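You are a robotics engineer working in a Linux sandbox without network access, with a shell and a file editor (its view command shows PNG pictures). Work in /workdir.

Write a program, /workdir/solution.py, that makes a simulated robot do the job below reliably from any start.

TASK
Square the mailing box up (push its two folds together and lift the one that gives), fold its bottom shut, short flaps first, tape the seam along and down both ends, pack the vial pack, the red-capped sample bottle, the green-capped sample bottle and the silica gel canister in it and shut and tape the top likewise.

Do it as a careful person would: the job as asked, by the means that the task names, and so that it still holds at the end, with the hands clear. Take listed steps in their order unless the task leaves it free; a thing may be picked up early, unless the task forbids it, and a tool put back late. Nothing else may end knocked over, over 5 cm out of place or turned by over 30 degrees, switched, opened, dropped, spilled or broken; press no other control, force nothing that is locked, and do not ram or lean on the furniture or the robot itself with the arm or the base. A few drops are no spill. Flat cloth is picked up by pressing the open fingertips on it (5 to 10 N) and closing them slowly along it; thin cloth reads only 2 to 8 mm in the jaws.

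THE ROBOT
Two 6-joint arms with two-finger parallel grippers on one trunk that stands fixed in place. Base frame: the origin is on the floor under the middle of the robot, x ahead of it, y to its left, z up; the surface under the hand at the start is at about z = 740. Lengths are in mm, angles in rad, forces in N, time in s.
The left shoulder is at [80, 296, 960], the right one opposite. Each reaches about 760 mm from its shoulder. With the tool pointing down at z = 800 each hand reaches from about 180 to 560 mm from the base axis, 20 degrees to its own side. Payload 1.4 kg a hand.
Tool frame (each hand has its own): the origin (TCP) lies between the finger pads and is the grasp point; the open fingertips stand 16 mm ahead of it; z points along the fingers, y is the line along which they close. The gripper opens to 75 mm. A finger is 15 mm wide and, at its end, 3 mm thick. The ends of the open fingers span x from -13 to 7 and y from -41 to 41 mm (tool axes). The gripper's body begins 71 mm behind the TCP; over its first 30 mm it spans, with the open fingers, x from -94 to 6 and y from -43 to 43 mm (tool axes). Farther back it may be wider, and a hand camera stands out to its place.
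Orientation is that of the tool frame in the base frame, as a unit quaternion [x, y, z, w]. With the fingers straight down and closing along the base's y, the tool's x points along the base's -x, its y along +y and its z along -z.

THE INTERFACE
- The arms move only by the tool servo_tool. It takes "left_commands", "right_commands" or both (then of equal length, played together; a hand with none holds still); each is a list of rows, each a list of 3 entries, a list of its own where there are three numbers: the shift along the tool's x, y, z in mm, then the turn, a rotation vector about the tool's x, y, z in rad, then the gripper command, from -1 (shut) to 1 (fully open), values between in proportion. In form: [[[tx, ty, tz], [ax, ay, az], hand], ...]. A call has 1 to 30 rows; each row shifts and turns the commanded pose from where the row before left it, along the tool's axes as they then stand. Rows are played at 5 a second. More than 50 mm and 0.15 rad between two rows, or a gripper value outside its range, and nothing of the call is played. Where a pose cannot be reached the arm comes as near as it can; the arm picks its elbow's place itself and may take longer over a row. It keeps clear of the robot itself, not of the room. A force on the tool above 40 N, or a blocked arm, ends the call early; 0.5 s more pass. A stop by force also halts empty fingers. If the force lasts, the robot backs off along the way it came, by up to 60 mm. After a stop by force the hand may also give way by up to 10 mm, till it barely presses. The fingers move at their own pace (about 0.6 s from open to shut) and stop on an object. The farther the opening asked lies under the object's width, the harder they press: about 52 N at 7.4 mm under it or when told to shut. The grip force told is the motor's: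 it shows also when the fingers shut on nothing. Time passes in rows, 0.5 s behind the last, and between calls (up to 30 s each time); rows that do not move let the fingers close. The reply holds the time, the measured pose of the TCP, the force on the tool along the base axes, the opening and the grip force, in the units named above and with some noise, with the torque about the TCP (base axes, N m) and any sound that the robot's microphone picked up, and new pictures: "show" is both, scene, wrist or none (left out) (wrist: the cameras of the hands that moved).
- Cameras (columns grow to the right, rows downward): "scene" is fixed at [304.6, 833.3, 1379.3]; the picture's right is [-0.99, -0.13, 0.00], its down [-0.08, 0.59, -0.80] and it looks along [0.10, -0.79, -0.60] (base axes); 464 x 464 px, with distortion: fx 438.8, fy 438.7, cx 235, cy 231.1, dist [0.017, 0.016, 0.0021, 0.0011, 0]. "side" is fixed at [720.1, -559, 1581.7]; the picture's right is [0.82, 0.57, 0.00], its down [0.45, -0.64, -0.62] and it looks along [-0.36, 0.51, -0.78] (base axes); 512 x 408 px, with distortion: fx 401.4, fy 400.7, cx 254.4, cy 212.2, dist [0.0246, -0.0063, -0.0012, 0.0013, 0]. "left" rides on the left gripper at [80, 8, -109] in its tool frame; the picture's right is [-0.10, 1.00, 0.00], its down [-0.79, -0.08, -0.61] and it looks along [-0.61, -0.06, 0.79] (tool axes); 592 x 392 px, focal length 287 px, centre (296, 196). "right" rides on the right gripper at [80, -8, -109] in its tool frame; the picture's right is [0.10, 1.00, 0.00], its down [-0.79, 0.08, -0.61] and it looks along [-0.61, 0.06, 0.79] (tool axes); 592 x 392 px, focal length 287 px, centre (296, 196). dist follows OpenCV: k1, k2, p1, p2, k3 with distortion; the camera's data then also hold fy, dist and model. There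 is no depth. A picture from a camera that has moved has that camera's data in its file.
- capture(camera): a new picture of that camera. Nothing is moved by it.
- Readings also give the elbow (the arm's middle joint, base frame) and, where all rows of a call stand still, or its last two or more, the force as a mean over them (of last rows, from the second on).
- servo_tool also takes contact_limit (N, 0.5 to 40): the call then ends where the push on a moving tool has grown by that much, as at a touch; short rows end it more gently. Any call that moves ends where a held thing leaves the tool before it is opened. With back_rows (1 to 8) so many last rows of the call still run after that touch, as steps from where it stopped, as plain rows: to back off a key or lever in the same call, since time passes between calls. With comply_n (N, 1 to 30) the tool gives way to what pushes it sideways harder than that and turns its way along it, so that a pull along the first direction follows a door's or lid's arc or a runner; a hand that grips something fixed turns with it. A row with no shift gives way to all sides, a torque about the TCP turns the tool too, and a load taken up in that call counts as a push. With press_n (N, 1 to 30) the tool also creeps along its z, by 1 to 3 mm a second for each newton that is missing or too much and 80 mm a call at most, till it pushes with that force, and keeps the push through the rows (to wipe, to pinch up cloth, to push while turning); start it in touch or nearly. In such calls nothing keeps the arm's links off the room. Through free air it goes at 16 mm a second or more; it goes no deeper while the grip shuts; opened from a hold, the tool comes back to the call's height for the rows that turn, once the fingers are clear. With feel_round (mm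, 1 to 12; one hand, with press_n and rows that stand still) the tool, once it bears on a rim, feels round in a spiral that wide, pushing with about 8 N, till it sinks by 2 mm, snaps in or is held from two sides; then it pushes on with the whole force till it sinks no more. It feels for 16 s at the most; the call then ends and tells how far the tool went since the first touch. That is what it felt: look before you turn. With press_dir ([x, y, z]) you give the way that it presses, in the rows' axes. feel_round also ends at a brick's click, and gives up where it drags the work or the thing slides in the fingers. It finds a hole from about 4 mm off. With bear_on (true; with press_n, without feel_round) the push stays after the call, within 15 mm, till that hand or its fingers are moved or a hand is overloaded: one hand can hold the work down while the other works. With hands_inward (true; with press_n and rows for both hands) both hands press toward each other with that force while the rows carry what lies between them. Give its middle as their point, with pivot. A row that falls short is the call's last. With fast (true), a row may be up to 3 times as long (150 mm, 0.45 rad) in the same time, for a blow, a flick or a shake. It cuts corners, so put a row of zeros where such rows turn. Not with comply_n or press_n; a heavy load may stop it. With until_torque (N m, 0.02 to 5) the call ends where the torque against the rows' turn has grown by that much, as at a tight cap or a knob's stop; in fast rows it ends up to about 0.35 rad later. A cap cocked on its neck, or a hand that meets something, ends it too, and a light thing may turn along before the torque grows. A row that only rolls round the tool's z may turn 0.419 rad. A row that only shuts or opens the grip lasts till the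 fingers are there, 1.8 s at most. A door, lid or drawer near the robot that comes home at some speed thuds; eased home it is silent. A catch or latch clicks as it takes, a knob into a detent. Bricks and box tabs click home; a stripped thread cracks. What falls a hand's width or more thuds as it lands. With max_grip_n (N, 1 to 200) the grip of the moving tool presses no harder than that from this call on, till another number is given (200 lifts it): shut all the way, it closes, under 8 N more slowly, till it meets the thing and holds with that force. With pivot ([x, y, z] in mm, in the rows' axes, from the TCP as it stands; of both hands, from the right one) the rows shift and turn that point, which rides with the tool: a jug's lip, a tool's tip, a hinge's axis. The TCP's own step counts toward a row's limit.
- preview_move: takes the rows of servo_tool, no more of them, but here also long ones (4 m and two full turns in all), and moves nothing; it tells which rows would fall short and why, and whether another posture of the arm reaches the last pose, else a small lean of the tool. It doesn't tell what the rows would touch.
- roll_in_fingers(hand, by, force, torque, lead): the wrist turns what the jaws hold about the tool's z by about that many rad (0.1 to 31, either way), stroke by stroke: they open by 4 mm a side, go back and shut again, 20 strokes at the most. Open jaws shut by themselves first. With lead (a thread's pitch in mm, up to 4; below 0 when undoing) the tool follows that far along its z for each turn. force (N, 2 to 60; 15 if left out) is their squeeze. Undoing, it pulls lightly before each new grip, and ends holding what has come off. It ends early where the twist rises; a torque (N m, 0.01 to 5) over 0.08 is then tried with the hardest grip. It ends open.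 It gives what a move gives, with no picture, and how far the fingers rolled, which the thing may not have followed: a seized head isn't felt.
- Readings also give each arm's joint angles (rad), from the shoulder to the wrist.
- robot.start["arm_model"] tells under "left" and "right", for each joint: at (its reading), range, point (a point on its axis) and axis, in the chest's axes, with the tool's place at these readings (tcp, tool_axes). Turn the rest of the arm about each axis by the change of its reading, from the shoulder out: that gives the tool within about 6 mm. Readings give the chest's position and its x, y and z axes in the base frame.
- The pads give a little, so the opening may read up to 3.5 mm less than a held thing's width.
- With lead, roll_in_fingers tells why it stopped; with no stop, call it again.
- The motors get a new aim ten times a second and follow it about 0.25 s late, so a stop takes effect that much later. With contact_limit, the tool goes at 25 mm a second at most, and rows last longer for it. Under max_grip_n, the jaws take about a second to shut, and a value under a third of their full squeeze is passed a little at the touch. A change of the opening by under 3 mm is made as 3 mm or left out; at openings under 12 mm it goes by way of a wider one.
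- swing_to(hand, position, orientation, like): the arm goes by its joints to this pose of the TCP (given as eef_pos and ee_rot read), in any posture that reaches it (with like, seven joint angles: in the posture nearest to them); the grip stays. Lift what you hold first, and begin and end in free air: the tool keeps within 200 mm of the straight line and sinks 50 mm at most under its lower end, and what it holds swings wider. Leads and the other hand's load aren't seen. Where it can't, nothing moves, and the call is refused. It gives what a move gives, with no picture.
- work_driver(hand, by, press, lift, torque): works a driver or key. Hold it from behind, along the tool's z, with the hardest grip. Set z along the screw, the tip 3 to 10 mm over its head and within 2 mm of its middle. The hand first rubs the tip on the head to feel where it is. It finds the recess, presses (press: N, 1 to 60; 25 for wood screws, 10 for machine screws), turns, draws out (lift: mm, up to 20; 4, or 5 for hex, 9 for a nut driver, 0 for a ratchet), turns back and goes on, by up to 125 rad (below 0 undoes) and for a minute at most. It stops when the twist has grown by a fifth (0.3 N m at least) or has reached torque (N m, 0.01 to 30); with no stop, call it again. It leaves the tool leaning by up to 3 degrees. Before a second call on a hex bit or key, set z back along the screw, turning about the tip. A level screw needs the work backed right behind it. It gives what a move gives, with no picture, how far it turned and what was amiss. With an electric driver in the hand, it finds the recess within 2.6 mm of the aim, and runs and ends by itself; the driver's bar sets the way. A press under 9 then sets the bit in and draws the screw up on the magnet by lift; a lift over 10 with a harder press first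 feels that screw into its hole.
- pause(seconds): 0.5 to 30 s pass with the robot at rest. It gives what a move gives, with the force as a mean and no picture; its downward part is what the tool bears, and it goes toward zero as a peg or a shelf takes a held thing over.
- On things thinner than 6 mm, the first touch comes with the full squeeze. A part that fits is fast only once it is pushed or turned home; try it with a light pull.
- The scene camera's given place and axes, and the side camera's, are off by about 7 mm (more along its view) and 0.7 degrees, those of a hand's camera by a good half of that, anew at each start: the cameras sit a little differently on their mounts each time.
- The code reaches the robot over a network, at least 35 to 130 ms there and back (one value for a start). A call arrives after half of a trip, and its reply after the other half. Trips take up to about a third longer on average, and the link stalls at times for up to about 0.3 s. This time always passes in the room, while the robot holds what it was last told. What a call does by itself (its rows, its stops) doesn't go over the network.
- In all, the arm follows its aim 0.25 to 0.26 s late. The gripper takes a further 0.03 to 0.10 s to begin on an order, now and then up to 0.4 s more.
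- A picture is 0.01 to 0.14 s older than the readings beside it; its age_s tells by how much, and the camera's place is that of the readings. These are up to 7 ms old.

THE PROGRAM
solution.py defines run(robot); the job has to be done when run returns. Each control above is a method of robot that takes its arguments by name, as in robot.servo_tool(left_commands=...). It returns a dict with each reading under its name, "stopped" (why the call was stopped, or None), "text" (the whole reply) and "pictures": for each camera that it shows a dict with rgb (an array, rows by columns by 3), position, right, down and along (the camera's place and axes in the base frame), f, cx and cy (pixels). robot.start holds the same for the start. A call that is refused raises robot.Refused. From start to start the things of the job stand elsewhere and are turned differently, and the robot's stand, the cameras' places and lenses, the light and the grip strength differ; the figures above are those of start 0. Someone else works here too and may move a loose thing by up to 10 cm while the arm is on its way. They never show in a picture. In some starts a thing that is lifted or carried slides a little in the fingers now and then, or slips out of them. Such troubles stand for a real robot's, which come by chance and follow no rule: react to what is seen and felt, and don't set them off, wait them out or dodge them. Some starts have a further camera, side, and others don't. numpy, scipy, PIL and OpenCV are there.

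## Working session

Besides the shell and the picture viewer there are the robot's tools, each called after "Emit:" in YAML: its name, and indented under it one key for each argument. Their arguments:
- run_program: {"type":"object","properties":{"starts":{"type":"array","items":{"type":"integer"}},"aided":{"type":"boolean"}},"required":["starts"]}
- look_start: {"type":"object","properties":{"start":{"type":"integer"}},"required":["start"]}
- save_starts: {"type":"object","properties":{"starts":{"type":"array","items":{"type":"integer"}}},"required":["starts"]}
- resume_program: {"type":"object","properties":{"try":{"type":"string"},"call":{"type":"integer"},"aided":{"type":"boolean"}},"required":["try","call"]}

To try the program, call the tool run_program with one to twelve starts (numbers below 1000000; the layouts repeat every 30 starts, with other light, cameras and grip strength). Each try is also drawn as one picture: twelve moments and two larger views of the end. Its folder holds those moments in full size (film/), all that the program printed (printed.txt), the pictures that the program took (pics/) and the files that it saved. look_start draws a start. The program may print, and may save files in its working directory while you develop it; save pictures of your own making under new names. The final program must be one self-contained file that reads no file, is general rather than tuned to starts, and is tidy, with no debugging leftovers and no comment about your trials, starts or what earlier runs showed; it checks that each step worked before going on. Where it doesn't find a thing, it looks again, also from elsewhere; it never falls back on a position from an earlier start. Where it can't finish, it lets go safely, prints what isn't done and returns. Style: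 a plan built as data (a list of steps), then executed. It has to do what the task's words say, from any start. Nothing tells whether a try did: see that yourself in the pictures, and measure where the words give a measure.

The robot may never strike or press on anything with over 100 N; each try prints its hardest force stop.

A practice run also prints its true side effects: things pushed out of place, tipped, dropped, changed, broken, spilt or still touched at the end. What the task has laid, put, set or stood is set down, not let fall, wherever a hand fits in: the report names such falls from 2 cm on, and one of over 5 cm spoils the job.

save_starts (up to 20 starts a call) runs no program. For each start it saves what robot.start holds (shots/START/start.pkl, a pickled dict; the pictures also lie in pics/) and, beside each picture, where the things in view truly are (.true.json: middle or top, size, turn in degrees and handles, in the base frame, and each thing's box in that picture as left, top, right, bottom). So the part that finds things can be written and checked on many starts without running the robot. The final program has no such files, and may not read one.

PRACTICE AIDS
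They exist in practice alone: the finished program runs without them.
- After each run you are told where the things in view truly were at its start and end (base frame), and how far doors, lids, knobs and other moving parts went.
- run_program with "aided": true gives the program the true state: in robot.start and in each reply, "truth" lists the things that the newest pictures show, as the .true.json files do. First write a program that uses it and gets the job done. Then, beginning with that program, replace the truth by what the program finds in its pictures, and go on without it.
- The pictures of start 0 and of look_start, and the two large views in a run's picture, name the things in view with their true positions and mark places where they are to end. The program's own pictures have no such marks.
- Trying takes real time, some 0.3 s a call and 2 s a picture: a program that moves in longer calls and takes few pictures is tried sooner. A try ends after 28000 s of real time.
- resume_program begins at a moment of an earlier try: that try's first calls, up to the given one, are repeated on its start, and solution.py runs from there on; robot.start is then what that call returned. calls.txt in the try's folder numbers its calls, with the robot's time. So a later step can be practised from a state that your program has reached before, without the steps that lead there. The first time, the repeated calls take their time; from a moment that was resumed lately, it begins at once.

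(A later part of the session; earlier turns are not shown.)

```bash
cd /workdir && sed -n 1880,2160p solution.py; cat src/dev.py
```

```text
            return now
    raise Trouble("the roller does not get round the edge")


def rips(job):
    """How often the tape has been heard to come off the roll since it last parted."""
    return " ".join(job.rig.heard).split("snap")[-1].count("rip")


def line_up(job):
    """Sights along the seam with the hand that holds the flaps, and moves the gun's lane so that the roller lies on it."""
    view, frame = job.rig.view("left"), lid(job.box)
    roller, across = carry(inverse(frame) @ gun_pose(job), ROLLER), np.arange(-50, 50.1, 0.5)

    def profiles(image, places):
        return view.sample(image, view.project(carry(frame, places[:, None] + across[:, None] * Y)))

    places = np.linspace(vec(-70, 0, 2), vec(20, 0, 2), 19)
    red = profiles(view.colour[..., 0], places)
    darkness = (cv2.blur(red, (15, 1)) - red) * (np.abs(across) < 17)

    def evidence(line):
        offsets = line[0] + line[1] * places[:, 0]
        return sum(np.interp(offset, across, row) for offset, row in zip(offsets, darkness)) - (offsets ** 2).mean() - 2e4 * line[1] ** 2

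    middle, slope = max(((m, s) for m in np.arange(-14, 14.1, 0.5) for s in np.arange(-0.06, 0.061, 0.005)), key=evidence)
    orange = profiles(view.tape(), np.linspace(vec(roller[0], 0, roller[2] - 8), vec(roller[0], 0, roller[2] + 22), 16)).mean(0)
    window = np.convolve(orange - 0.3, np.ones(96), "same")
    if window.max() < 15:
        raise Trouble("the roller is not in sight")
    job.lane = roller[1] - across[window > window.max() - 0.5].mean() + middle + slope * -LONG / 2


def seam_hold(job, along, force, up=0.0, lean=28):
    """The left hand's open fingers hold both long flaps down."""
    return on_box(job, vec(along, 0, 2 + up), axes(-X * sin(lean) - Z * cos(lean), X), vec(7, 0, 16), OPEN, -force * Z)


def edge_hold(job, force, up=0.0):
    """The left hand's shut fingers hold the box down beside the tape's lane."""
    way = heading(-50)
    return on_box(job, vec(95, -68, 2 + up), axes(-way * sin(45) - Z * cos(45), -way), vec(-7, 0, 16), SHUT, -force * Z)


def tape_contrast(views, frame, place, normal):
    """How much a place on the seam's line differs in colour from the card beside it; None where no view shows it."""
    points, contrasts = carry(frame, place + vec(-12, 12, -46, 46)[:, None] * Y), []
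    for view in views:
        if view.sees(points).all() and unit(view.frame[:3, 3] - points[0]) @ frame[:3, :3] @ normal > 0.2:
            red, green, blue = view.sample(view.colour, view.project(points)).T + 3
            contrasts.append(norm(np.log([red / blue, red / green]) @ vec(1, 1, -1, -1)) / 2)
    return max(contrasts, default=None)


def check_tape(job):
    """Looks at the seam and the near end. On the far end, which no hand can face, the tape was heard to take."""
    overlook(job, "right")
    job.rig.travel(left=gazing("left", vec(220, 220, 1130), carry(lid(job.box), vec(70, 0, -50))))
    views, frame = inspect(job, looseness(15, 8, 5, upper=(8, 0, 8, 0))), lid(job.box)
    if job.box.flaps[1, [FAR, NEAR]].min() < 58:
        raise Trouble("the flaps have sprung open")
    job.box = with_flaps(job.box, {FAR: 90, NEAR: 90})
    for name, normal, places in (("seam", Z, np.linspace(vec(-105, 0, 2), vec(105, 0, 2), 15)),
                                 ("near end", X, np.linspace(vec(123, 0, -14), vec(123, 0, -32), 3))):
        contrasts = [tape_contrast(views, frame, place, normal) for place in places]
        if sum(contrast is not None and contrast < TAPE_CONTRAST for contrast in contrasts) > 1:
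            raise Trouble(f"there is no tape on the {name}")


def tape_seam(job, place, angle):
    rig = job.rig
    if job.box.flaps[1, [FAR, NEAR]].max() < 58 and not stands_at(job.box, place, angle, 24, 6):
        fold_long_flap(job, NEAR, place, angle)
    job.shapes += [with_flaps(job.box, {FAR: far, NEAR: near}) for far in (50, 90) for near in (50, 90)]
    if rig.slack("right", Goal(job.things[GUN.name] @ TAPING_GRASP)) < 3:
        lay_gun_ready(job)
    take_gun(job, TAPING_GRASP)
    rig.travel(pace=25, right=bearing_gun(job, HALFWAY @ job.gun_in_hand))
    rig.travel(left=seam_hold(job, 145, 0, 85, 40))
    rig.move(left=seam_hold(job, 45, 0, 75, 40))
    for up, force in ((30, 3), (10, 6), (0, 12), (0, 16)):
        rig.move(pace=8, hold=1, left=seam_hold(job, 45, force, up))
    job.box, job.trim, job.lane = with_flaps(job.box, {FAR: 90, NEAR: 90}), np.zeros(4), 0.0
    roll_to(job, vec(-185, 0, 30), -35, pace=0)
    measure_gun(job)
    if norm(gap_between(TAPING_GRASP, inverse(job.gun_in_hand))[3:]) > 15 + 4 * job.attempt:
        raise Trouble("the gun has turned in the fingers")
    roll_to(job, vec(-165, 0, 4), -40)
    line_up(job)
    for extra in (0, 1.5, 3):
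        roll_to(job, vec(-162, 0, -62), -40, pace=16)
        roll_to(job, vec(-152, 0, -62), -40)
        rig.heard.clear()
        at = roll_along(job, vec(-136, 0, 0), -X, np.array(FAR_END) + vec(0, 0, extra))
        if rips(job) >= 2:
            break
        roll_to(job, vec(-160, 0, -14), -40)
    else:
        raise Trouble("the tape does not take on the far end")
    at = roll_along(job, round_edge(job, at, -X, FAR_EDGE), Z, FIRST_HALF)
    rig.move(pace=12, left=[seam_hold(job, 45, 0), seam_hold(job, 65, 0, 45)])
    rig.travel(left=edge_hold(job, 0, 45))
    rig.move(pace=12, left=edge_hold(job, 0, 10))
    for force in (8, 16):
        rig.move(pace=10, hold=1, left=edge_hold(job, force))
    at = roll_along(job, at, Z, SECOND_HALF)
    at = roll_along(job, round_edge(job, at, Z, NEAR_EDGE), X, NEAR_END)
    rig.heard.clear()
    for lean in (50, 40, 34, 28, 20):
        at = roll_along(job, at, X, [(62, lean, 4)])
        if "".join(rig.heard).endswith("snap"):
            break
    roll_to(job, vec(170, 0, -60), 25)
    roll_to(job, vec(175, 0, 50), 15, pace=16)
    roll_to(job, vec(0, 0, 90), 0, pace=24)
    rig.move(pace=15, left=[edge_hold(job, 0), edge_hold(job, 0, 90)])
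    rig.travel(pace=25, right=bearing_gun(job, HALFWAY @ job.gun_in_hand))
    overlook(job, "left")
    measure_gun(job)
    lay_gun(job, GUN_REST)
    check_tape(job)


# ---------------------------------------------------------------- packing

FLOOR = TABLE + 7
Berth = namedtuple("Berth", "along across roll pitch", defaults=(0, 0))
Berth.__doc__ = "A place of the tool in the box. Roll leans the fingers toward the far wall, pitch toward the other hand's end."
BERTHS = {VIALS.name: (Berth(0, -22, 14), Berth(0, -46, 14)),
          RED.name: (Berth(19, 18), Berth(20, -10)),
          GREEN.name: (Berth(-12, 37), Berth(18, 35)),
          CANISTER.name: (Berth(-37, 16, 0, 15), Berth(-18, 13, 0, 8))}


def in_box(job, hand, berth, height):
    """The tool pointing down into the box and closing across it."""
    frame = lid(job.box)
    rotation = frame[:3, :3] @ turn(X, -berth.roll) @ axes(-Z, SIDE[hand] * X) @ turn(Y, -berth.pitch)
    return pose(level(carry(frame, vec(job.mirror * berth.along, berth.across, 0)), FLOOR + height), rotation)


def look_inside(job, hand, forms):
    """Looks into the box for a thing, from one place after another. Returns its form, and its place or None."""
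    for across in (0, -30, 30):
        job.rig.travel(**{hand: above(job, hand, in_box(job, hand, Berth(0, across), 0), 215, OPEN)})
        form, place = best_form(forms, [job.rig.view(hand)], vacant(job, forms[0], job.box.middle, 130), FLOOR - 2)
        if place is not None and beyond_walls(job.box, place[:3, 3]) < 0:
            return form, place
    return forms[0], None


def lower_in(job, hand, kind):
    """Brings the thing down where there is room, moves it over to its berth and stands it there."""
    rig, height = job.rig, pick(job, hand, kind)
    entry, berth = (in_box(job, hand, b, height * cos(b.roll + b.pitch) + kind.width / 2 * sin(b.roll + b.pitch))
                    for b in BERTHS[kind.name])
    rig.move(**{hand: above(job, hand, rig.tool(hand), FLOOR + height + 213 - rig.point(hand)[2])})
    rig.travel(pace=30, **{hand: above(job, hand, entry, 215)})
    check_hold(job, hand, kind)
    rig.move(pace=15, **{hand: [above(job, hand, entry, up) for up in (170, 130, 95)]})
    rig.settle(**{hand: above(job, hand, entry, 75)})
    rig.move(pace=10, **{hand: [above(job, hand, entry, up) for up in (40, 12)]})
    rig.move(pace=6, **{hand: Goal(shifted(berth, 10 * Z))})
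    rig.settle(**{hand: Goal(shifted(berth, 7 * Z))})
    rig.move_on(hand, shifted(berth, 7 * Z), shifted(berth, -2 * Z), 5)
    release(job, hand, 14)
    rig.move(pace=12, **{hand: Goal(shifted(berth, (106 - height) * Z))})
    rig.move(pace=15, **{hand: [above(job, hand, in_box(job, hand, Berth(0, 0), 0), up) for up in (140, 180, 215)]})


def pack(job, kind):
    """Stands the thing near the middle of the box, where the short flaps will pass it."""
    job.mirror = job.mirror or SIDE[nearest_hands(job.things[CANISTER.name])[0]]
    if kind.name not in job.packed:
        if grasp_pose(job, nearest_hands(job.things[kind.name])[0], kind, job.things[kind.name])[1] < LEAST_ROOM:
            set_aside(job, kind)
        hand = nearest_hands(job.things[kind.name])[0]
        lower_in(job, hand, kind)
        place = look_inside(job, hand, [kind])[1]
        if place is None:
            job.astray[kind.name] = job.box.middle
            raise Trouble(f"the {kind.name} is not to be seen in the box")
        job.things[kind.name] = place
        job.packed.add(kind.name)
        overlook(job, hand)
    look(job, looseness(15, 6, 3, upper=[5] * 4))


# ---------------------------------------------------------------- the plan

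Step = namedtuple("Step", "name act arguments tries", defaults=((), 4))


def shutting(end):
    return [Step(f"{end}: fold the short flaps", fold_short_flaps),
            Step(f"{end}: fold the far long flap", fold_long_flap, (FAR, *CREASING_PLACE)),
            Step(f"{end}: fold the near long flap", fold_long_flap, (NEAR, *TAPING_PLACES[end])),
            Step(f"{end}: tape the seam", tape_seam, TAPING_PLACES[end], 5)]


PLAN = [
    Step("find the box and the things", survey),
    *[Step(f"make room: {kind.name}", make_room, (kind,), 7) for kind in ITEMS],
    Step("slide the flat box into reach", place_flat_box),
    Step("lay the tape gun ready", lay_gun_ready),
    Step("square the box up", square_up),
    Step("stand it bottom up", stand_up, (BOTTOM_PLACE,)),
    *shutting("bottom"),
    Step("tip it onto its side", tip_over),
    Step("stand it on its bottom", stand_up, (PACKING_PLACE,)),
    *[Step(f"pack the {kind.name}", pack, (kind,), 7) for kind in ITEMS],
    *shutting("top"),
    Step("put the tape gun back", put_gun_back),
]


def let_go(job):
    """Takes the hands clear, the right one first as the left may be steadying the box, and puts back what they still hold."""
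    rig = job.rig
    rig.pause(1)
    for hand in HANDS[::-1]:
        if hand in job.loads and rig.width(hand) < 8:
            job.astray[job.loads.pop(hand)[0].name] = rig.point(hand)
        tool = rig.tool(hand)
        with suppress(Trouble):
            if hand not in job.loads:
                rig.move(hold=2, **{hand: Goal(tool, opening(rig.width(hand) + 20))})
                tool = tool @ pose(-45 * Z)
            rise = max(0, 1040 - tool[2, 3])
            rig.move(pace=15, **{hand: [above(job, hand, tool, part * rise) for part in (0, 0.33, 0.67, 1)]})
    for hand, (kind, tool) in list(job.loads.items()):
        job.astray[kind.name] = tool[:3, 3]
        if kind is GUN:
            rig.travel(pace=25, right=bearing_gun(job, HALFWAY @ job.gun_in_hand))
            lay_gun(job, job.things[GUN.name])
        else:
            rig.travel(pace=30, **{hand: above(job, hand, tool, 220)})
            set_down(job, hand, kind, tool)
    rig.held = rig.held[:0]
    overlook(job, *HANDS)


def perform(job, step):
    """Tries a step till it has worked. Before each new try the hands let go and the box is looked for afresh."""
    job.shapes = [job.box] if job.box else []
    for job.attempt in range(step.tries):
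        try:
            if job.attempt:
                let_go(job)
                if job.box:
                    look(job, looseness(30, 12, 8, upper=vec(12, 0, 12, 0) * upright(job.box)))
                for kind in (*ITEMS, GUN):
                    if kind.name in job.astray:
                        retrieve(job, kind)
            step.act(job, *step.arguments)
            return True
        except Trouble as trouble:
            print(f"{step.name}: {trouble}")
    return False


def execute(job, steps):
    for number, step in enumerate(steps):
        if not perform(job, step):
            with suppress(Trouble):
                let_go(job)
            print("Not done:", "; ".join(step.name for step in steps[number:]))
            return
    print("The box is packed, shut and taped.")


def run(robot):
    execute(Job(robot), PLAN)


# ================= DEV =================
import pickle, base64, time, traceback
np.set_printoptions(precision=1,suppress=True,linewidth=220)
LOG=[]; SNAP=[]; TR={}; VIEWS=[]; BASE=0; RESUME=None; ONLY=None; UPTO=None; FITS=[]
def _pack(o):
    if isinstance(o,Spy): return {'__spy':1}
    if isinstance(o,tuple) and hasattr(o,'_fields'): return {'__nt':type(o).__name__,'v':[_pack(x) for x in o]}
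    if isinstance(o,set): return set(o)
    if isinstance(o,Kind): return {'__k':o.name}
    if isinstance(o,dict) and 'rgb' in o: return dict(o,rgb=None,__shape=o['rgb'].shape)
    if isinstance(o,dict): return {k:_pack(v) for k,v in o.items() if k not in(('pictures','truth','arm_model') if 'text' in o else ())}
    if isinstance(o,(list,tuple)): return type(o)(_pack(x) for x in o)
    if hasattr(o,'__dict__') and type(o).__name__ in globals(): return {'__c':type(o).__name__,'v':_pack(o.__dict__)}
    return o
def _unpack(o,spy):
    if isinstance(o,dict):
        if '__spy' in o: return spy
        if '__k' in o: return [k for k in (*ITEMS,GUN) if k.name==o['__k']][0]
        if '__shape' in o: return dict(o,rgb=np.zeros(o['__shape'],np.uint8))
        if '__nt' in o: return globals()[o['__nt']](*[_unpack(x,spy) for x in o['v']])
        if o.get('__c')=='Hue': return None
        if '__c' in o:
            x=object.__new__(globals()[o['__c']]); x.__dict__.update(_unpack(o['v'],spy)); return x
        return {k:_unpack(v,spy) for k,v in o.items()}
    if isinstance(o,(list,tuple)): return type(o)(_unpack(x,spy) for x in o)
    return o
class Spy:
    def __init__(s,r): s._r=r; s.start=r.start; s.Refused=r.Refused; s._take('start',r.start)
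    def _take(s,n,r):
        LOG.append((n,{k:v for k,v in r.items() if k not in('pictures','arm_model')},JOB and dict(JOB.rig.aim)))
        for t in r.get('truth') or []: TR[t['name'].replace('mailing box ','')]=dict(t,at=len(LOG))
        if r.get('stopped'): print('  !stop',BASE+len(LOG)-1,r['stopped'][:150])
    def __getattr__(s,n):
        def f(**k):
            try: r=getattr(s._r,n)(**k)
            except s.Refused: LOG.append((n,{},None)); raise
            s._take(n,r); return r
        return f
JOB=None
_view=Rig.view
def _v(self,name):
    v=_view(self,name); v.no=BASE+len(LOG)-1; VIEWS.append((v.no,name,v.reading,self.reply.get(name+'_width'),v.balls,self.eyes.errors.copy())); return v
Rig.view=_v
_fit=Eyes.fit
def _f(self,views,box,loose,*a,**k):
    r=_fit(self,views,box,loose,*a,**k); FITS.append(([getattr(v,'no',0) for v in views],_pack(box),loose,_pack(r.box),r.share,r.counts)); return r
Eyes.fit=_f
def sh(n): return ''.join(w[0] for w in n.split())
def truebox():
    """true frame origin and long axis from the newest truth"""
    m=TR.get('mailing box'); k=max((TR[n] for n in('back wall','left wall','right wall') if n in TR),key=lambda t:t['at'],default=None)
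    if not m or not k: return None
    fl=max((TR[n] for n in('front bottom flap','front top flap','back bottom flap','back top flap') if n in TR),key=lambda t:t['at'])
    z=-vec(*k['axis']) if 0 else vec(*k['axis']); x=heading(m['yaw']) if abs(fl['axis'][2])<.05 else vec(*fl['axis']); return vec(*m['centre']),x,z
def T(tag='',cams=None):
    if JOB is None: return
    for c in (JOB.rig.fixed if cams is None else cams): JOB.rig.view(c)
    tell(tag)
def tell(tag=''):
    b=JOB.box; o=''; t=truebox() if TR else None
    if b is not None:
        o=f"box {b.frame[:3,3].round()} az{azimuth(b.frame[:3,0]):.0f} sh{b.shear:.0f} fl{b.flaps[1].round()}"
        if t:
            w=b.corners()[:4].mean(1)[[0,2]]; e=min((t[0]-x for x in w),key=norm); o+=f" err{e.round()} {wrap(azimuth(t[1])-azimuth(b.frame[:3,0]),180):.1f}"
    print(f"[{BASE+len(LOG)-1} t{JOB.rig.reply['time_s']:.0f}] {tag}",o,' '.join(f"{sh(n)}={t['now']:.0f}" for n,t in TR.items() if 'now' in t and abs(t['now'])>3 and n not in('right wall','back wall')))
def truelid():
    t=truebox(); b=JOB.box
    if not t: return lid(b)
    x=level(t[1]); x=unit(x)*np.sign(x@b.frame[:3,0]); n=cross(Z,x); c=t[0]-86.75*n*np.sign((t[0]-b.middle)@n)
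    ws=[vec(*TR[k]['centre']) for k in('left wall','right wall') if k in TR and TR[k]['at']==TR['mailing box']['at']]
    if ws: c=c+x*np.mean([(w-c)@x-121.75*np.sign((w-c)@x) for w in ws])
    return pose(c+50.5*Z,axes(Z,x))
def gtrue(job):
    from scipy.optimize import least_squares
    t=TR['blue tape gun']; c=vec(*t['centre']); v=vec(*t['handles'][0])-c; G0=gun_pose(job)[:3,:3]
    def res(w):
        G=turn(w)@G0; hz=np.hypot(*G[:2,0])
        return np.r_[(G@vec(-94,-16.8,0)-v)/.5,(np.degrees(np.arccos(G[2,2]))-t['tilt'])/.4,wrap(azimuth(G[:,0])-t['yaw'])*hz/.4,w/3]
    G=turn(least_squares(res,np.zeros(3)+.01).x)@G0; return pose(c+G@vec(35,7.5,-29),G)
GT=[0]
def gtell(job,cmd,roller):
    h=''.join(l[7] for e in LOG[GT[0]:] for l in e[1].get('text','').split('\n') if l.startswith('heard')); GT[0]=len(LOG); o=''
    if 'blue tape gun' in TR:
        g=inverse(truelid())@gtrue(job); o=f"{carry(g,ROLLER).round()} l{np.degrees(np.arctan2(-g[0,0],-g[2,0])):.0f} sk{g[0,2]*57:.0f} ti{g[2,2]*57:.0f}"
    if VERB: print(' ',*[f'{c:.0f}' for c in cmd],roller.round(),o,h)
VERB=True
def itell(job,kind):
    if TR: f=inverse(truelid()); print('   ',[(k.name[0],carry(f,vec(*TR[k.name]['centre'])).round(),TR[k.name].get('tilt')) for k in ITEMS[:ITEMS.index(kind)+1] if k.name in TR])
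def run(robot):
    global JOB
    spy=Spy(robot); first=0; t0=time.time()
    if RESUME: name,st,tr=pickle.loads(base64.b64decode(RESUME)); JOB=_unpack(st,spy); TR.update({k:dict(v,at=0) for k,v in tr.items()}); first=[s.name for s in PLAN].index(name) if name else 0; JOB.rig.eyes.arms=JOB.rig.arms; JOB.rig.__dict__.setdefault('balances',{n:Balance() for n in JOB.rig.pictures}); JOB.__dict__.update({k:v for k,v in dict(loads={},shapes=[],astray={},mirror=0,packed=set()).items() if k not in JOB.__dict__})
    else: JOB=Job(spy)
    steps=PLAN[first:]
    if UPTO: steps=steps[:[UPTO in s.name for s in steps].index(True)+1]
    def wrapstep(s):
        def act(job,*a):
            SNAP.append((BASE+len(LOG)-1,s.name,_pack(job),dict(TR)))
            r=s.act(job,*a); tell(s.name[:22]); return r
        return s._replace(act=act)
    try:
        if ONLY: globals()[ONLY](JOB)
        else: execute(JOB,[wrapstep(s) for s in steps])
        SNAP.append((BASE+len(LOG)-1,PLAN[first+len(steps)].name if first+len(steps)<len(PLAN) and not ONLY else None,_pack(JOB),dict(TR)))
    except Exception: print(traceback.format_exc()[-900:])
    finally: pickle.dump(dict(log=LOG,snap=SNAP,views=VIEWS,fits=FITS,base=BASE),open('log.pkl','wb')); print('real',round(time.time()-t0),'s',len(VIEWS),'pics')
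_out=[]
import builtins
def print(*a,**k):
    l=' '.join(map(str,a)); open('dev.txt','a').write(l+'\n')
    if not l.startswith((' ','[')) or l.startswith('  !'): builtins.print(l[:260])
```

Emit:
run_program:
  starts: [150,151,152,153,154,155,156,157,158,159,160,161]
  aided: false

```text
start 150: the program ran to its end; ended at 1241 s after 601 calls; force stops 0; side effects: none; picture: runs/090_start150/film.png
truly, at the start (base frame, mm): mailing box middle [427.0, 32.0, 742.0], turned -87.0 degrees; vial pack middle [358.0, 258.0, 759.0], turned -87.0 degrees; mailing box inside top [383.0, 30.0, 828.0], turned -87.0 degrees; red-capped sample bottle middle [301.0, -331.0, 775.0], turned -74.0 degrees; green-capped sample bottle middle [554.0, 244.0, 775.0], turned 61.0 degrees; silica gel canister middle [598.0, 375.0, 761.0], turned -93.0 degrees; mailing box back bottom flap middle [341.0, -142.0, 752.0], turned to 0.0 degrees (shut 90.0, open 0.0); mailing box front bottom flap middle [333.0, 28.0, 742.0], turned to 0.0 degrees (shut 90.0, open 0.0); mailing box right bottom flap middle [347.0, -177.0, 745.0], turned to -0.0 degrees (shut 90.0, open 0.0); mailing box left bottom flap middle [336.0, 63.0, 749.0], turned to 0.0 degrees (shut 90.0, open 0.0); mailing box back wall middle [435.0, -138.0, 752.0], turned to 178.0 degrees (shut 90.0, open 0.0); mailing box right wall middle [437.0, -173.0, 745.0], turned to 2.0 degrees (shut 90.0, open 0.0); mailing box left wall middle [426.0, 67.0, 749.0], turned to 2.0 degrees (shut 90.0, open 0.0); mailing box back top flap middle [529.0, -133.0, 752.0], turned to 0.0 degrees (shut 90.0, open 0.0); mailing box front top flap middle [521.0, 36.0, 742.0], turned to 0.0 degrees (shut 90.0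, open 0.0); mailing box right top flap middle [527.0, -169.0, 745.0], turned to -0.0 degrees (shut 90.0, open 0.0)
truly, at the end (base frame, mm): mailing box middle [490.0, -95.0, 792.0], turned -59.0 degrees; mailing box back top flap middle [381.0, -167.0, 843.0], turned to 90.1 degrees (shut 90.0, open 0.0); mailing box right top flap middle [456.0, -210.0, 839.0], turned to 90.4 degrees (shut 90.0, open 0.0); mailing box back wall middle [344.0, -189.0, 792.0], turned to 92.2 degrees (shut 90.0, open 0.0); mailing box left top flap middle [378.0, -74.0, 836.0], turned to 93.7 degrees (shut 90.0, open 0.0); mailing box front top flap middle [453.0, -117.0, 843.0], turned to 90.3 degrees (shut 90.0, open 0.0); mailing box right wall middle [480.0, -247.0, 792.0], turned to 87.8 degrees (shut 90.0, open 0.0); mailing box left wall middle [354.0, -38.0, 792.0], turned to 87.8 degrees (shut 90.0, open 0.0); blue tape gun middle [521.0, -386.0, 769.0], turned -15.0 degrees
truly, parts that move: mailing box back bottom flap turns from 90 (shut) to 0 (open) degrees: 0 at the start, -16.2 to 90.3 on the way, 89.9 at the end; mailing box front bottom flap turns from 90 (shut) to 0 (open) degrees: 0 at the start, 0 to 90.3 on the way, 90 at the end; mailing box right bottom flap turns from 90 (shut) to 0 (open) degrees: -0 at the start, -0 to 152.4 on the way, 89.7 at the end; mailing box left bottom flap turns from 90 (shut) to 0 (open) degrees: 0 at the start, 0 to 151.3 on the way, 89.7 at the end; mailing box back wall turns from 90 (shut) to 0 (open) degrees: 178 at the start, 45 to 178 on the way, 92.2 at the end; mailing box right wall turns from 90 (shut) to 0 (open) degrees: 2 at the start, 2 to 135 on the way, 87.8 at the end; mailing box left wall turns from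 90 (shut) to 0 (open) degrees: 2 at the start, 2 to 135 on the way, 87.8 at the end; mailing box back top flap turns from 90 (shut) to 0 (open) degrees: 0 at the start, 0 to 90.3 on the way, 90.1 at the end
make room: silica gel canister: a move was cut short (stopped in row 7 (left hand): the held thing left the tool; the commanded pose is now the measured one)
bottom: tape the seam: a move was cut short (stopped in row 8 (right hand): the held thing left the tool; the commanded pose is now the measured one)
The box is packed, shut and taped.

start 151: the program ran to its end; ended at 1100 s after 543 calls; force stops 0; side effects: none; picture: runs/090_start151/film.png
truly, at the start (base frame, mm): mailing box middle [535.0, 48.0, 742.0], turned -89.0 degrees; vial pack middle [325.0, 250.0, 759.0], turned 111.0 degrees; mailing box inside top [490.0, 47.0, 828.0], turned -89.0 degrees; red-capped sample bottle middle [351.0, -193.0, 775.0], turned -127.0 degrees; green-capped sample bottle middle [519.0, 242.0, 775.0], turned 81.0 degrees; silica gel canister middle [502.0, 385.0, 761.0], turned -149.0 degrees; mailing box back bottom flap middle [443.0, -123.0, 752.0], turned to 0.0 degrees (shut 90.0, open 0.0); mailing box right bottom flap middle [448.0, -158.0, 745.0], turned to -0.0 degrees (shut 90.0, open 0.0); mailing box front bottom flap middle [441.0, 47.0, 742.0], turned to 0.0 degrees (shut 90.0, open 0.0); mailing box left bottom flap middle [444.0, 82.0, 749.0], turned to 0.0 degrees (shut 90.0, open 0.0); mailing box back wall middle [537.0, -122.0, 752.0], turned to 178.0 degrees (shut 90.0, open 0.0); mailing box left wall middle [534.0, 83.0, 749.0], turned to 2.0 degrees (shut 90.0, open 0.0); mailing box left top flap middle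 [624.0, 85.0, 749.0], turned to 0.0 degrees (shut 90.0, open 0.0); mailing box back top flap middle [631.0, -120.0, 752.0], turned to 0.0 degrees (shut 90.0, open 0.0); mailing box front top flap middle [628.0, 50.0, 742.0], turned to 0.0 degrees (shut 90.0, open 0.0)
truly, at the end (base frame, mm): mailing box middle [500.0, -99.0, 792.0], turned -60.0 degrees; mailing box back top flap middle [390.0, -170.0, 843.0], turned to 90.0 degrees (shut 90.0, open 0.0); mailing box right top flap middle [465.0, -214.0, 838.0], turned to 91.7 degrees (shut 90.0, open 0.0); mailing box back wall middle [353.0, -192.0, 792.0], turned to 92.2 degrees (shut 90.0, open 0.0); mailing box front top flap middle [462.0, -121.0, 843.0], turned to 90.4 degrees (shut 90.0, open 0.0); mailing box left top flap middle [388.0, -76.0, 835.0], turned to 95.3 degrees (shut 90.0, open 0.0); mailing box right wall middle [488.0, -251.0, 792.0], turned to 87.8 degrees (shut 90.0, open 0.0); mailing box left wall middle [365.0, -40.0, 792.0], turned to 87.8 degrees (shut 90.0, open 0.0); blue tape gun middle [503.0, -438.0, 769.0], turned 15.0 degrees
truly, parts that move: mailing box back bottom flap turns from 90 (shut) to 0 (open) degrees: 0 at the start, -14.6 to 90.4 on the way, 90 at the end; mailing box right bottom flap turns from 90 (shut) to 0 (open) degrees: -0 at the start, -0 to 154 on the way, 89.7 at the end; mailing box front bottom flap turns from 90 (shut) to 0 (open) degrees: 0 at the start, -0.4 to 90.4 on the way, 90 at the end; mailing box left bottom flap turns from 90 (shut) to 0 (open) degrees: 0 at the start, 0 to 155 on the way, 89.7 at the end; mailing box back wall turns from 90 (shut) to 0 (open) degrees: 178 at the start, 45 to 178 on the way, 92.2 at the end; mailing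 box left wall turns from 90 (shut) to 0 (open) degrees: 2 at the start, 2 to 135 on the way, 87.8 at the end; mailing box left top flap turns from 90 (shut) to 0 (open) degrees: 0 at the start, 0 to 156.6 on the way, 95.3 at the end; mailing box back top flap turns from 90 (shut) to 0 (open) degrees: 0 at the start, -0.7 to 90.3 on the way, 90 at the end
The box is packed, shut and taped.

start 152: the program ran to its end; ended at 1333 s after 666 calls; force stops 0; side effects: none; picture: runs/090_start152/film.png
truly, at the start (base frame, mm): mailing box middle [394.0, 6.0, 742.0], turned -84.0 degrees; vial pack middle [465.0, 317.0, 759.0], turned 28.0 degrees; mailing box inside top [349.0, 1.0, 828.0], turned -84.0 degrees; red-capped sample bottle middle [349.0, -330.0, 775.0], turned 57.0 degrees; green-capped sample bottle middle [580.0, 234.0, 775.0], turned -140.0 degrees; silica gel canister middle [610.0, 133.0, 761.0], turned -61.0 degrees; mailing box back bottom flap middle [318.0, -173.0, 752.0], turned to 0.0 degrees (shut 90.0, open 0.0); mailing box back wall middle [411.0, -163.0, 752.0], turned to 178.0 degrees (shut 90.0, open 0.0); mailing box right bottom flap middle [325.0, -207.0, 745.0], turned to -0.0 degrees (shut 90.0, open 0.0); mailing box front bottom flap middle [300.0, -4.0, 742.0], turned to 0.0 degrees (shut 90.0, open 0.0); mailing box right wall middle [415.0, -198.0, 745.0], turned to 2.0 degrees (shut 90.0, open 0.0); mailing box left bottom flap middle [301.0, 32.0, 749.0], turned to 0.0 degrees (shut 90.0, open 0.0); mailing box left wall middle [390.0, 41.0, 749.0], turned to 2.0 degrees (shut 90.0, open 0.0); mailing box back top flap middle [504.0, -153.0, 752.0], turned to 0.0 degrees (shut 90.0, open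 0.0); mailing box right top flap middle [504.0, -189.0, 745.0], turned to -0.0 degrees (shut 90.0, open 0.0); mailing box front top flap middle [487.0, 16.0, 742.0], turned to 0.0 degrees (shut 90.0, open 0.0)
truly, at the end (base frame, mm): mailing box middle [494.0, -99.0, 792.0], turned -60.0 degrees; mailing box back top flap middle [384.0, -170.0, 843.0], turned to 90.1 degrees (shut 90.0, open 0.0); mailing box right top flap middle [459.0, -214.0, 837.0], turned to 92.2 degrees (shut 90.0, open 0.0); mailing box back wall middle [347.0, -192.0, 792.0], turned to 92.0 degrees (shut 90.0, open 0.0); mailing box left top flap middle [382.0, -77.0, 835.0], turned to 95.3 degrees (shut 90.0, open 0.0); mailing box front top flap middle [456.0, -121.0, 843.0], turned to 90.4 degrees (shut 90.0, open 0.0); mailing box right wall middle [482.0, -251.0, 792.0], turned to 88.0 degrees (shut 90.0, open 0.0); mailing box left wall middle [359.0, -40.0, 792.0], turned to 88.0 degrees (shut 90.0, open 0.0)
truly, parts that move: mailing box back bottom flap turns from 90 (shut) to 0 (open) degrees: 0 at the start, -16.1 to 90.3 on the way, 90 at the end; mailing box back wall turns from 90 (shut) to 0 (open) degrees: 178 at the start, 45 to 178 on the way, 92 at the end; mailing box right bottom flap turns from 90 (shut) to 0 (open) degrees: -0 at the start, -0 to 150.7 on the way, 89.7 at the end; mailing box front bottom flap turns from 90 (shut) to 0 (open) degrees: 0 at the start, -0.2 to 90.4 on the way, 90.1 at the end; mailing box right wall turns from 90 (shut) to 0 (open) degrees: 2 at the start, 2 to 135 on the way, 88 at the end; mailing box left bottom flap turns from 90 (shut) to 0 (open) degrees: 0 at the start, 0 to 154.9 on the way, 89.7 at the end; mailing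 box left wall turns from 90 (shut) to 0 (open) degrees: 2 at the start, 2 to 135 on the way, 88 at the end; mailing box back top flap turns from 90 (shut) to 0 (open) degrees: 0 at the start, -0.1 to 90.3 on the way, 90.1 at the end
top: tape the seam: the flaps have sprung open
The box is packed, shut and taped.

start 153: the program ran to its end; ended at 1143 s after 589 calls; force stops 0; side effects: none; picture: runs/090_start153/film.png
truly, at the start (base frame, mm): mailing box middle [347.0, 38.0, 742.0], turned -87.0 degrees; vial pack middle [280.0, 279.0, 759.0], turned 114.0 degrees; mailing box inside top [302.0, 35.0, 828.0], turned -87.0 degrees; red-capped sample bottle middle [366.0, -313.0, 775.0], turned -150.0 degrees; green-capped sample bottle middle [546.0, -62.0, 775.0], turned -119.0 degrees; silica gel canister middle [607.0, 71.0, 761.0], turned 92.0 degrees; mailing box back bottom flap middle [261.0, -137.0, 752.0], turned to 0.0 degrees (shut 90.0, open 0.0); mailing box left wall middle [345.0, 73.0, 749.0], turned to 2.0 degrees (shut 90.0, open 0.0); mailing box left bottom flap middle [255.0, 68.0, 749.0], turned to 0.0 degrees (shut 90.0, open 0.0); mailing box right bottom flap middle [267.0, -172.0, 745.0], turned to -0.0 degrees (shut 90.0, open 0.0); mailing box back wall middle [355.0, -132.0, 752.0], turned to 178.0 degrees (shut 90.0, open 0.0); mailing box front bottom flap middle [253.0, 33.0, 742.0], turned to 0.0 degrees (shut 90.0, open 0.0); mailing box right wall middle [357.0, -167.0, 745.0], turned to 2.0 degrees (shut 90.0, open 0.0); mailing box left top flap middle [435.0, 77.0, 749.0], turned to 0.0 degrees (shut 90.0, open 0.0); mailing box front top flap middle [441.0, 42.0, 742.0], turned to 0.0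 degrees (shut 90.0, open 0.0); mailing box back top flap middle [449.0, -128.0, 752.0], turned to 0.0 degrees (shut 90.0, open 0.0)
truly, at the end (base frame, mm): mailing box middle [494.0, -86.0, 792.0], turned -59.0 degrees; vial pack middle [465.0, -103.0, 766.0], turned 121.0 degrees; mailing box back top flap middle [386.0, -159.0, 843.0], turned to 90.0 degrees (shut 90.0, open 0.0); mailing box right top flap middle [461.0, -202.0, 838.0], turned to 91.9 degrees (shut 90.0, open 0.0); mailing box back wall middle [349.0, -182.0, 792.0], turned to 92.1 degrees (shut 90.0, open 0.0); mailing box front top flap middle [457.0, -109.0, 843.0], turned to 90.4 degrees (shut 90.0, open 0.0); mailing box left top flap middle [382.0, -66.0, 833.0], turned to 98.3 degrees (shut 90.0, open 0.0); mailing box right wall middle [485.0, -238.0, 792.0], turned to 87.9 degrees (shut 90.0, open 0.0); mailing box left wall middle [358.0, -30.0, 792.0], turned to 87.9 degrees (shut 90.0, open 0.0); blue tape gun middle [358.0, -554.0, 769.0], turned -12.0 degrees
truly, parts that move: mailing box back bottom flap turns from 90 (shut) to 0 (open) degrees: 0 at the start, -16.2 to 90.3 on the way, 89.9 at the end; mailing box left wall turns from 90 (shut) to 0 (open) degrees: 2 at the start, 2 to 135 on the way, 87.9 at the end; mailing box left bottom flap turns from 90 (shut) to 0 (open) degrees: 0 at the start, 0 to 159.9 on the way, 89.7 at the end; mailing box right bottom flap turns from 90 (shut) to 0 (open) degrees: -0 at the start, -0 to 148.3 on the way, 89.7 at the end; mailing box back wall turns from 90 (shut) to 0 (open) degrees: 178 at the start, 45 to 178 on the way, 92.1 at the end; mailing box front bottom flap turns from 90 (shut) to 0 (open) degrees: 0 at the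 start, -2.4 to 90.3 on the way, 90 at the end; mailing box right wall turns from 90 (shut) to 0 (open) degrees: 2 at the start, 2 to 135 on the way, 87.9 at the end; mailing box left top flap turns from 90 (shut) to 0 (open) degrees: 0 at the start, 0 to 161.6 on the way, 98.3 at the end
The box is packed, shut and taped.

start 154: the program ran to its end; ended at 1155 s after 579 calls; force stops 0; side effects: none; picture: runs/090_start154/film.png
truly, at the start (base frame, mm): vial pack middle [333.0, 297.0, 759.0], turned 80.0 degrees; mailing box inside top [443.0, 66.0, 828.0], turned -101.0 degrees; red-capped sample bottle middle [374.0, -332.0, 775.0], turned -83.0 degrees; green-capped sample bottle middle [421.0, 239.0, 775.0], turned 177.0 degrees; silica gel canister middle [514.0, 322.0, 761.0], turned -121.0 degrees; mailing box back bottom flap middle [363.0, -92.0, 752.0], turned to 0.0 degrees (shut 90.0, open 0.0); mailing box left bottom flap middle [405.0, 109.0, 749.0], turned to 0.0 degrees (shut 90.0, open 0.0); mailing box right bottom flap middle [360.0, -127.0, 745.0], turned to -0.0 degrees (shut 90.0, open 0.0); mailing box front bottom flap middle [394.0, 75.0, 742.0], turned to 0.0 degrees (shut 90.0, open 0.0); mailing box left wall middle [493.0, 92.0, 749.0], turned to 2.0 degrees (shut 90.0, open 0.0); mailing box back wall middle [455.0, -110.0, 752.0], turned to 178.0 degrees (shut 90.0, open 0.0); mailing box right wall middle [448.0, -144.0, 745.0], turned to 2.0 degrees (shut 90.0, open 0.0); mailing box left top flap middle [581.0, 75.0, 749.0], turned to 0.0 degrees (shut 90.0, open 0.0); mailing box back top flap middle [547.0, -127.0, 752.0], turned to 0.0 degrees (shut 90.0, open 0.0); mailing box right top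 flap middle [537.0, -161.0, 745.0], turned to -0.0 degrees (shut 90.0, open 0.0); mailing box front top flap middle [579.0, 40.0, 742.0], turned to 0.0 degrees (shut 90.0, open 0.0)
truly, at the end (base frame, mm): mailing box middle [491.0, -95.0, 792.0], turned -59.0 degrees; vial pack middle [462.0, -113.0, 766.0], turned -58.0 degrees; red-capped sample bottle middle [417.0, -121.0, 780.0], turned 42.0 degrees; silica gel canister middle [418.0, -165.0, 766.0], turned 179.0 degrees; mailing box back top flap middle [382.0, -167.0, 843.0], turned to 89.8 degrees (shut 90.0, open 0.0); mailing box right top flap middle [458.0, -210.0, 838.0], turned to 91.0 degrees (shut 90.0, open 0.0); mailing box back wall middle [345.0, -189.0, 792.0], turned to 91.7 degrees (shut 90.0, open 0.0); mailing box left top flap middle [378.0, -74.0, 837.0], turned to 92.8 degrees (shut 90.0, open 0.0); mailing box front top flap middle [454.0, -117.0, 843.0], turned to 90.3 degrees (shut 90.0, open 0.0); mailing box right wall middle [481.0, -246.0, 792.0], turned to 88.3 degrees (shut 90.0, open 0.0); mailing box back bottom flap middle [382.0, -167.0, 742.0], turned to 90.0 degrees (shut 90.0, open 0.0); mailing box left wall middle [355.0, -38.0, 792.0], turned to 88.3 degrees (shut 90.0, open 0.0); mailing box right bottom flap middle [458.0, -210.0, 745.0], turned to 89.7 degrees (shut 90.0, open 0.0); mailing box front bottom flap middle [454.0, -117.0, 742.0], turned to 90.0 degrees (shut 90.0, open 0.0)
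truly, parts that move: mailing box back bottom flap turns from 90 (shut) to 0 (open) degrees: 0 at the start, -16.7 to 90.4 on the way, 90 at the end; mailing box left bottom flap turns from 90 (shut) to 0 (open) degrees: 0 at the start, 0 to 154.9 on the way, 89.7 at the end; mailing box right bottom flap turns from 90 (shut) to 0 (open) degrees: -0 at the start, -0 to 154 on the way, 89.7 at the end; mailing box front bottom flap turns from 90 (shut) to 0 (open) degrees: 0 at the start, -1.3 to 90.2 on the way, 90 at the end; mailing box left wall turns from 90 (shut) to 0 (open) degrees: 2 at the start, 2 to 135 on the way, 88.3 at the end; mailing box back wall turns from 90 (shut) to 0 (open) degrees: 178 at the start, 45 to 178 on the way, 91.7 at the end; mailing box right wall turns from 90 (shut) to 0 (open) degrees: 2 at the start, 2 to 135 on the way, 88.3 at the end; mailing box left top flap turns from 90 (shut) to 0 (open) degrees: 0 at the start, 0 to 152.7 on the way, 92.8 at the end
The box is packed, shut and taped.

start 155: the program ran to its end; ended at 1191 s after 579 calls; force stops 0; side effects: none; picture: runs/090_start155/film.png
truly, at the start (base frame, mm): mailing box middle [410.0, 5.0, 742.0], turned -90.0 degrees; vial pack middle [299.0, 258.0, 759.0], turned 142.0 degrees; mailing box inside top [365.0, 5.0, 828.0], turned -90.0 degrees; red-capped sample bottle middle [260.0, -325.0, 775.0], turned 106.0 degrees; green-capped sample bottle middle [569.0, 166.0, 775.0], turned 134.0 degrees; silica gel canister middle [525.0, 257.0, 761.0], turned -102.0 degrees; mailing box back bottom flap middle [316.0, -165.0, 752.0], turned to 0.0 degrees (shut 90.0, open 0.0); mailing box front bottom flap middle [316.0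, 5.0, 742.0], turned to 0.0 degrees (shut 90.0, open 0.0); mailing box left bottom flap middle [320.0, 40.0, 749.0], turned to 0.0 degrees (shut 90.0, open 0.0); mailing box right bottom flap middle [320.0, -200.0, 745.0], turned to -0.0 degrees (shut 90.0, open 0.0); mailing box back wall middle [410.0, -165.0, 752.0], turned to 178.0 degrees (shut 90.0, open 0.0); mailing box left wall middle [410.0, 40.0, 749.0], turned to 2.0 degrees (shut 90.0, open 0.0); mailing box right wall middle [410.0, -200.0, 745.0], turned to 2.0 degrees (shut 90.0, open 0.0); mailing box back top flap middle [504.0, -165.0, 752.0], turned to 0.0 degrees (shut 90.0, open 0.0); mailing box front top flap middle [504.0, 5.0, 742.0], turned to 0.0 degrees (shut 90.0, open 0.0); mailing box left top flap middle [500.0, 40.0, 749.0], turned to 0.0 degrees (shut 90.0, open 0.0)
truly, at the end (base frame, mm): mailing box middle [492.0, -91.0, 792.0], turned -59.0 degrees; mailing box back top flap middle [384.0, -164.0, 843.0], turned to 89.9 degrees (shut 90.0, open 0.0); mailing box right top flap middle [459.0, -206.0, 838.0], turned to 91.6 degrees (shut 90.0, open 0.0); mailing box back wall middle [347.0, -186.0, 792.0], turned to 92.2 degrees (shut 90.0, open 0.0); mailing box front top flap middle [455.0, -113.0, 843.0], turned to 90.4 degrees (shut 90.0, open 0.0); mailing box left top flap middle [380.0, -70.0, 836.0], turned to 94.6 degrees (shut 90.0, open 0.0); mailing box right wall middle [483.0, -243.0, 792.0], turned to 87.8 degrees (shut 90.0, open 0.0); mailing box left wall middle [356.0, -34.0, 792.0], turned to 87.8 degrees (shut 90.0, open 0.0); blue tape gun middle [424.0, -455.0, 769.0], turned 2.0 degrees
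truly, parts that move: mailing box back bottom flap turns from 90 (shut) to 0 (open) degrees: 0 at the start, -16.1 to 90.4 on the way, 90 at the end; mailing box front bottom flap turns from 90 (shut) to 0 (open) degrees: 0 at the start, -0.9 to 90.4 on the way, 90 at the end; mailing box left bottom flap turns from 90 (shut) to 0 (open) degrees: 0 at the start, 0 to 154.1 on the way, 89.7 at the end; mailing box right bottom flap turns from 90 (shut) to 0 (open) degrees: -0 at the start, -0 to 156.2 on the way, 89.7 at the end; mailing box back wall turns from 90 (shut) to 0 (open) degrees: 178 at the start, 45 to 178 on the way, 92.2 at the end; mailing box left wall turns from 90 (shut) to 0 (open) degrees: 2 at the start, 2 to 135 on the way, 87.8 at the end; mailing box right wall turns from 90 (shut) to 0 (open) degrees: 2 at the start, 2 to 135 on the way, 87.8 at the end; mailing box back top flap turns from 90 (shut) to 0 (open) degrees: 0 at the start, -0.2 to 90.3 on the way, 89.9 at the end
bottom: fold the short flaps: the fingers missed the flap
The box is packed, shut and taped.

start 156: the program ran to its end; ended at 1040 s after 516 calls; force stops 0; side effects: none; picture: runs/090_start156/film.png
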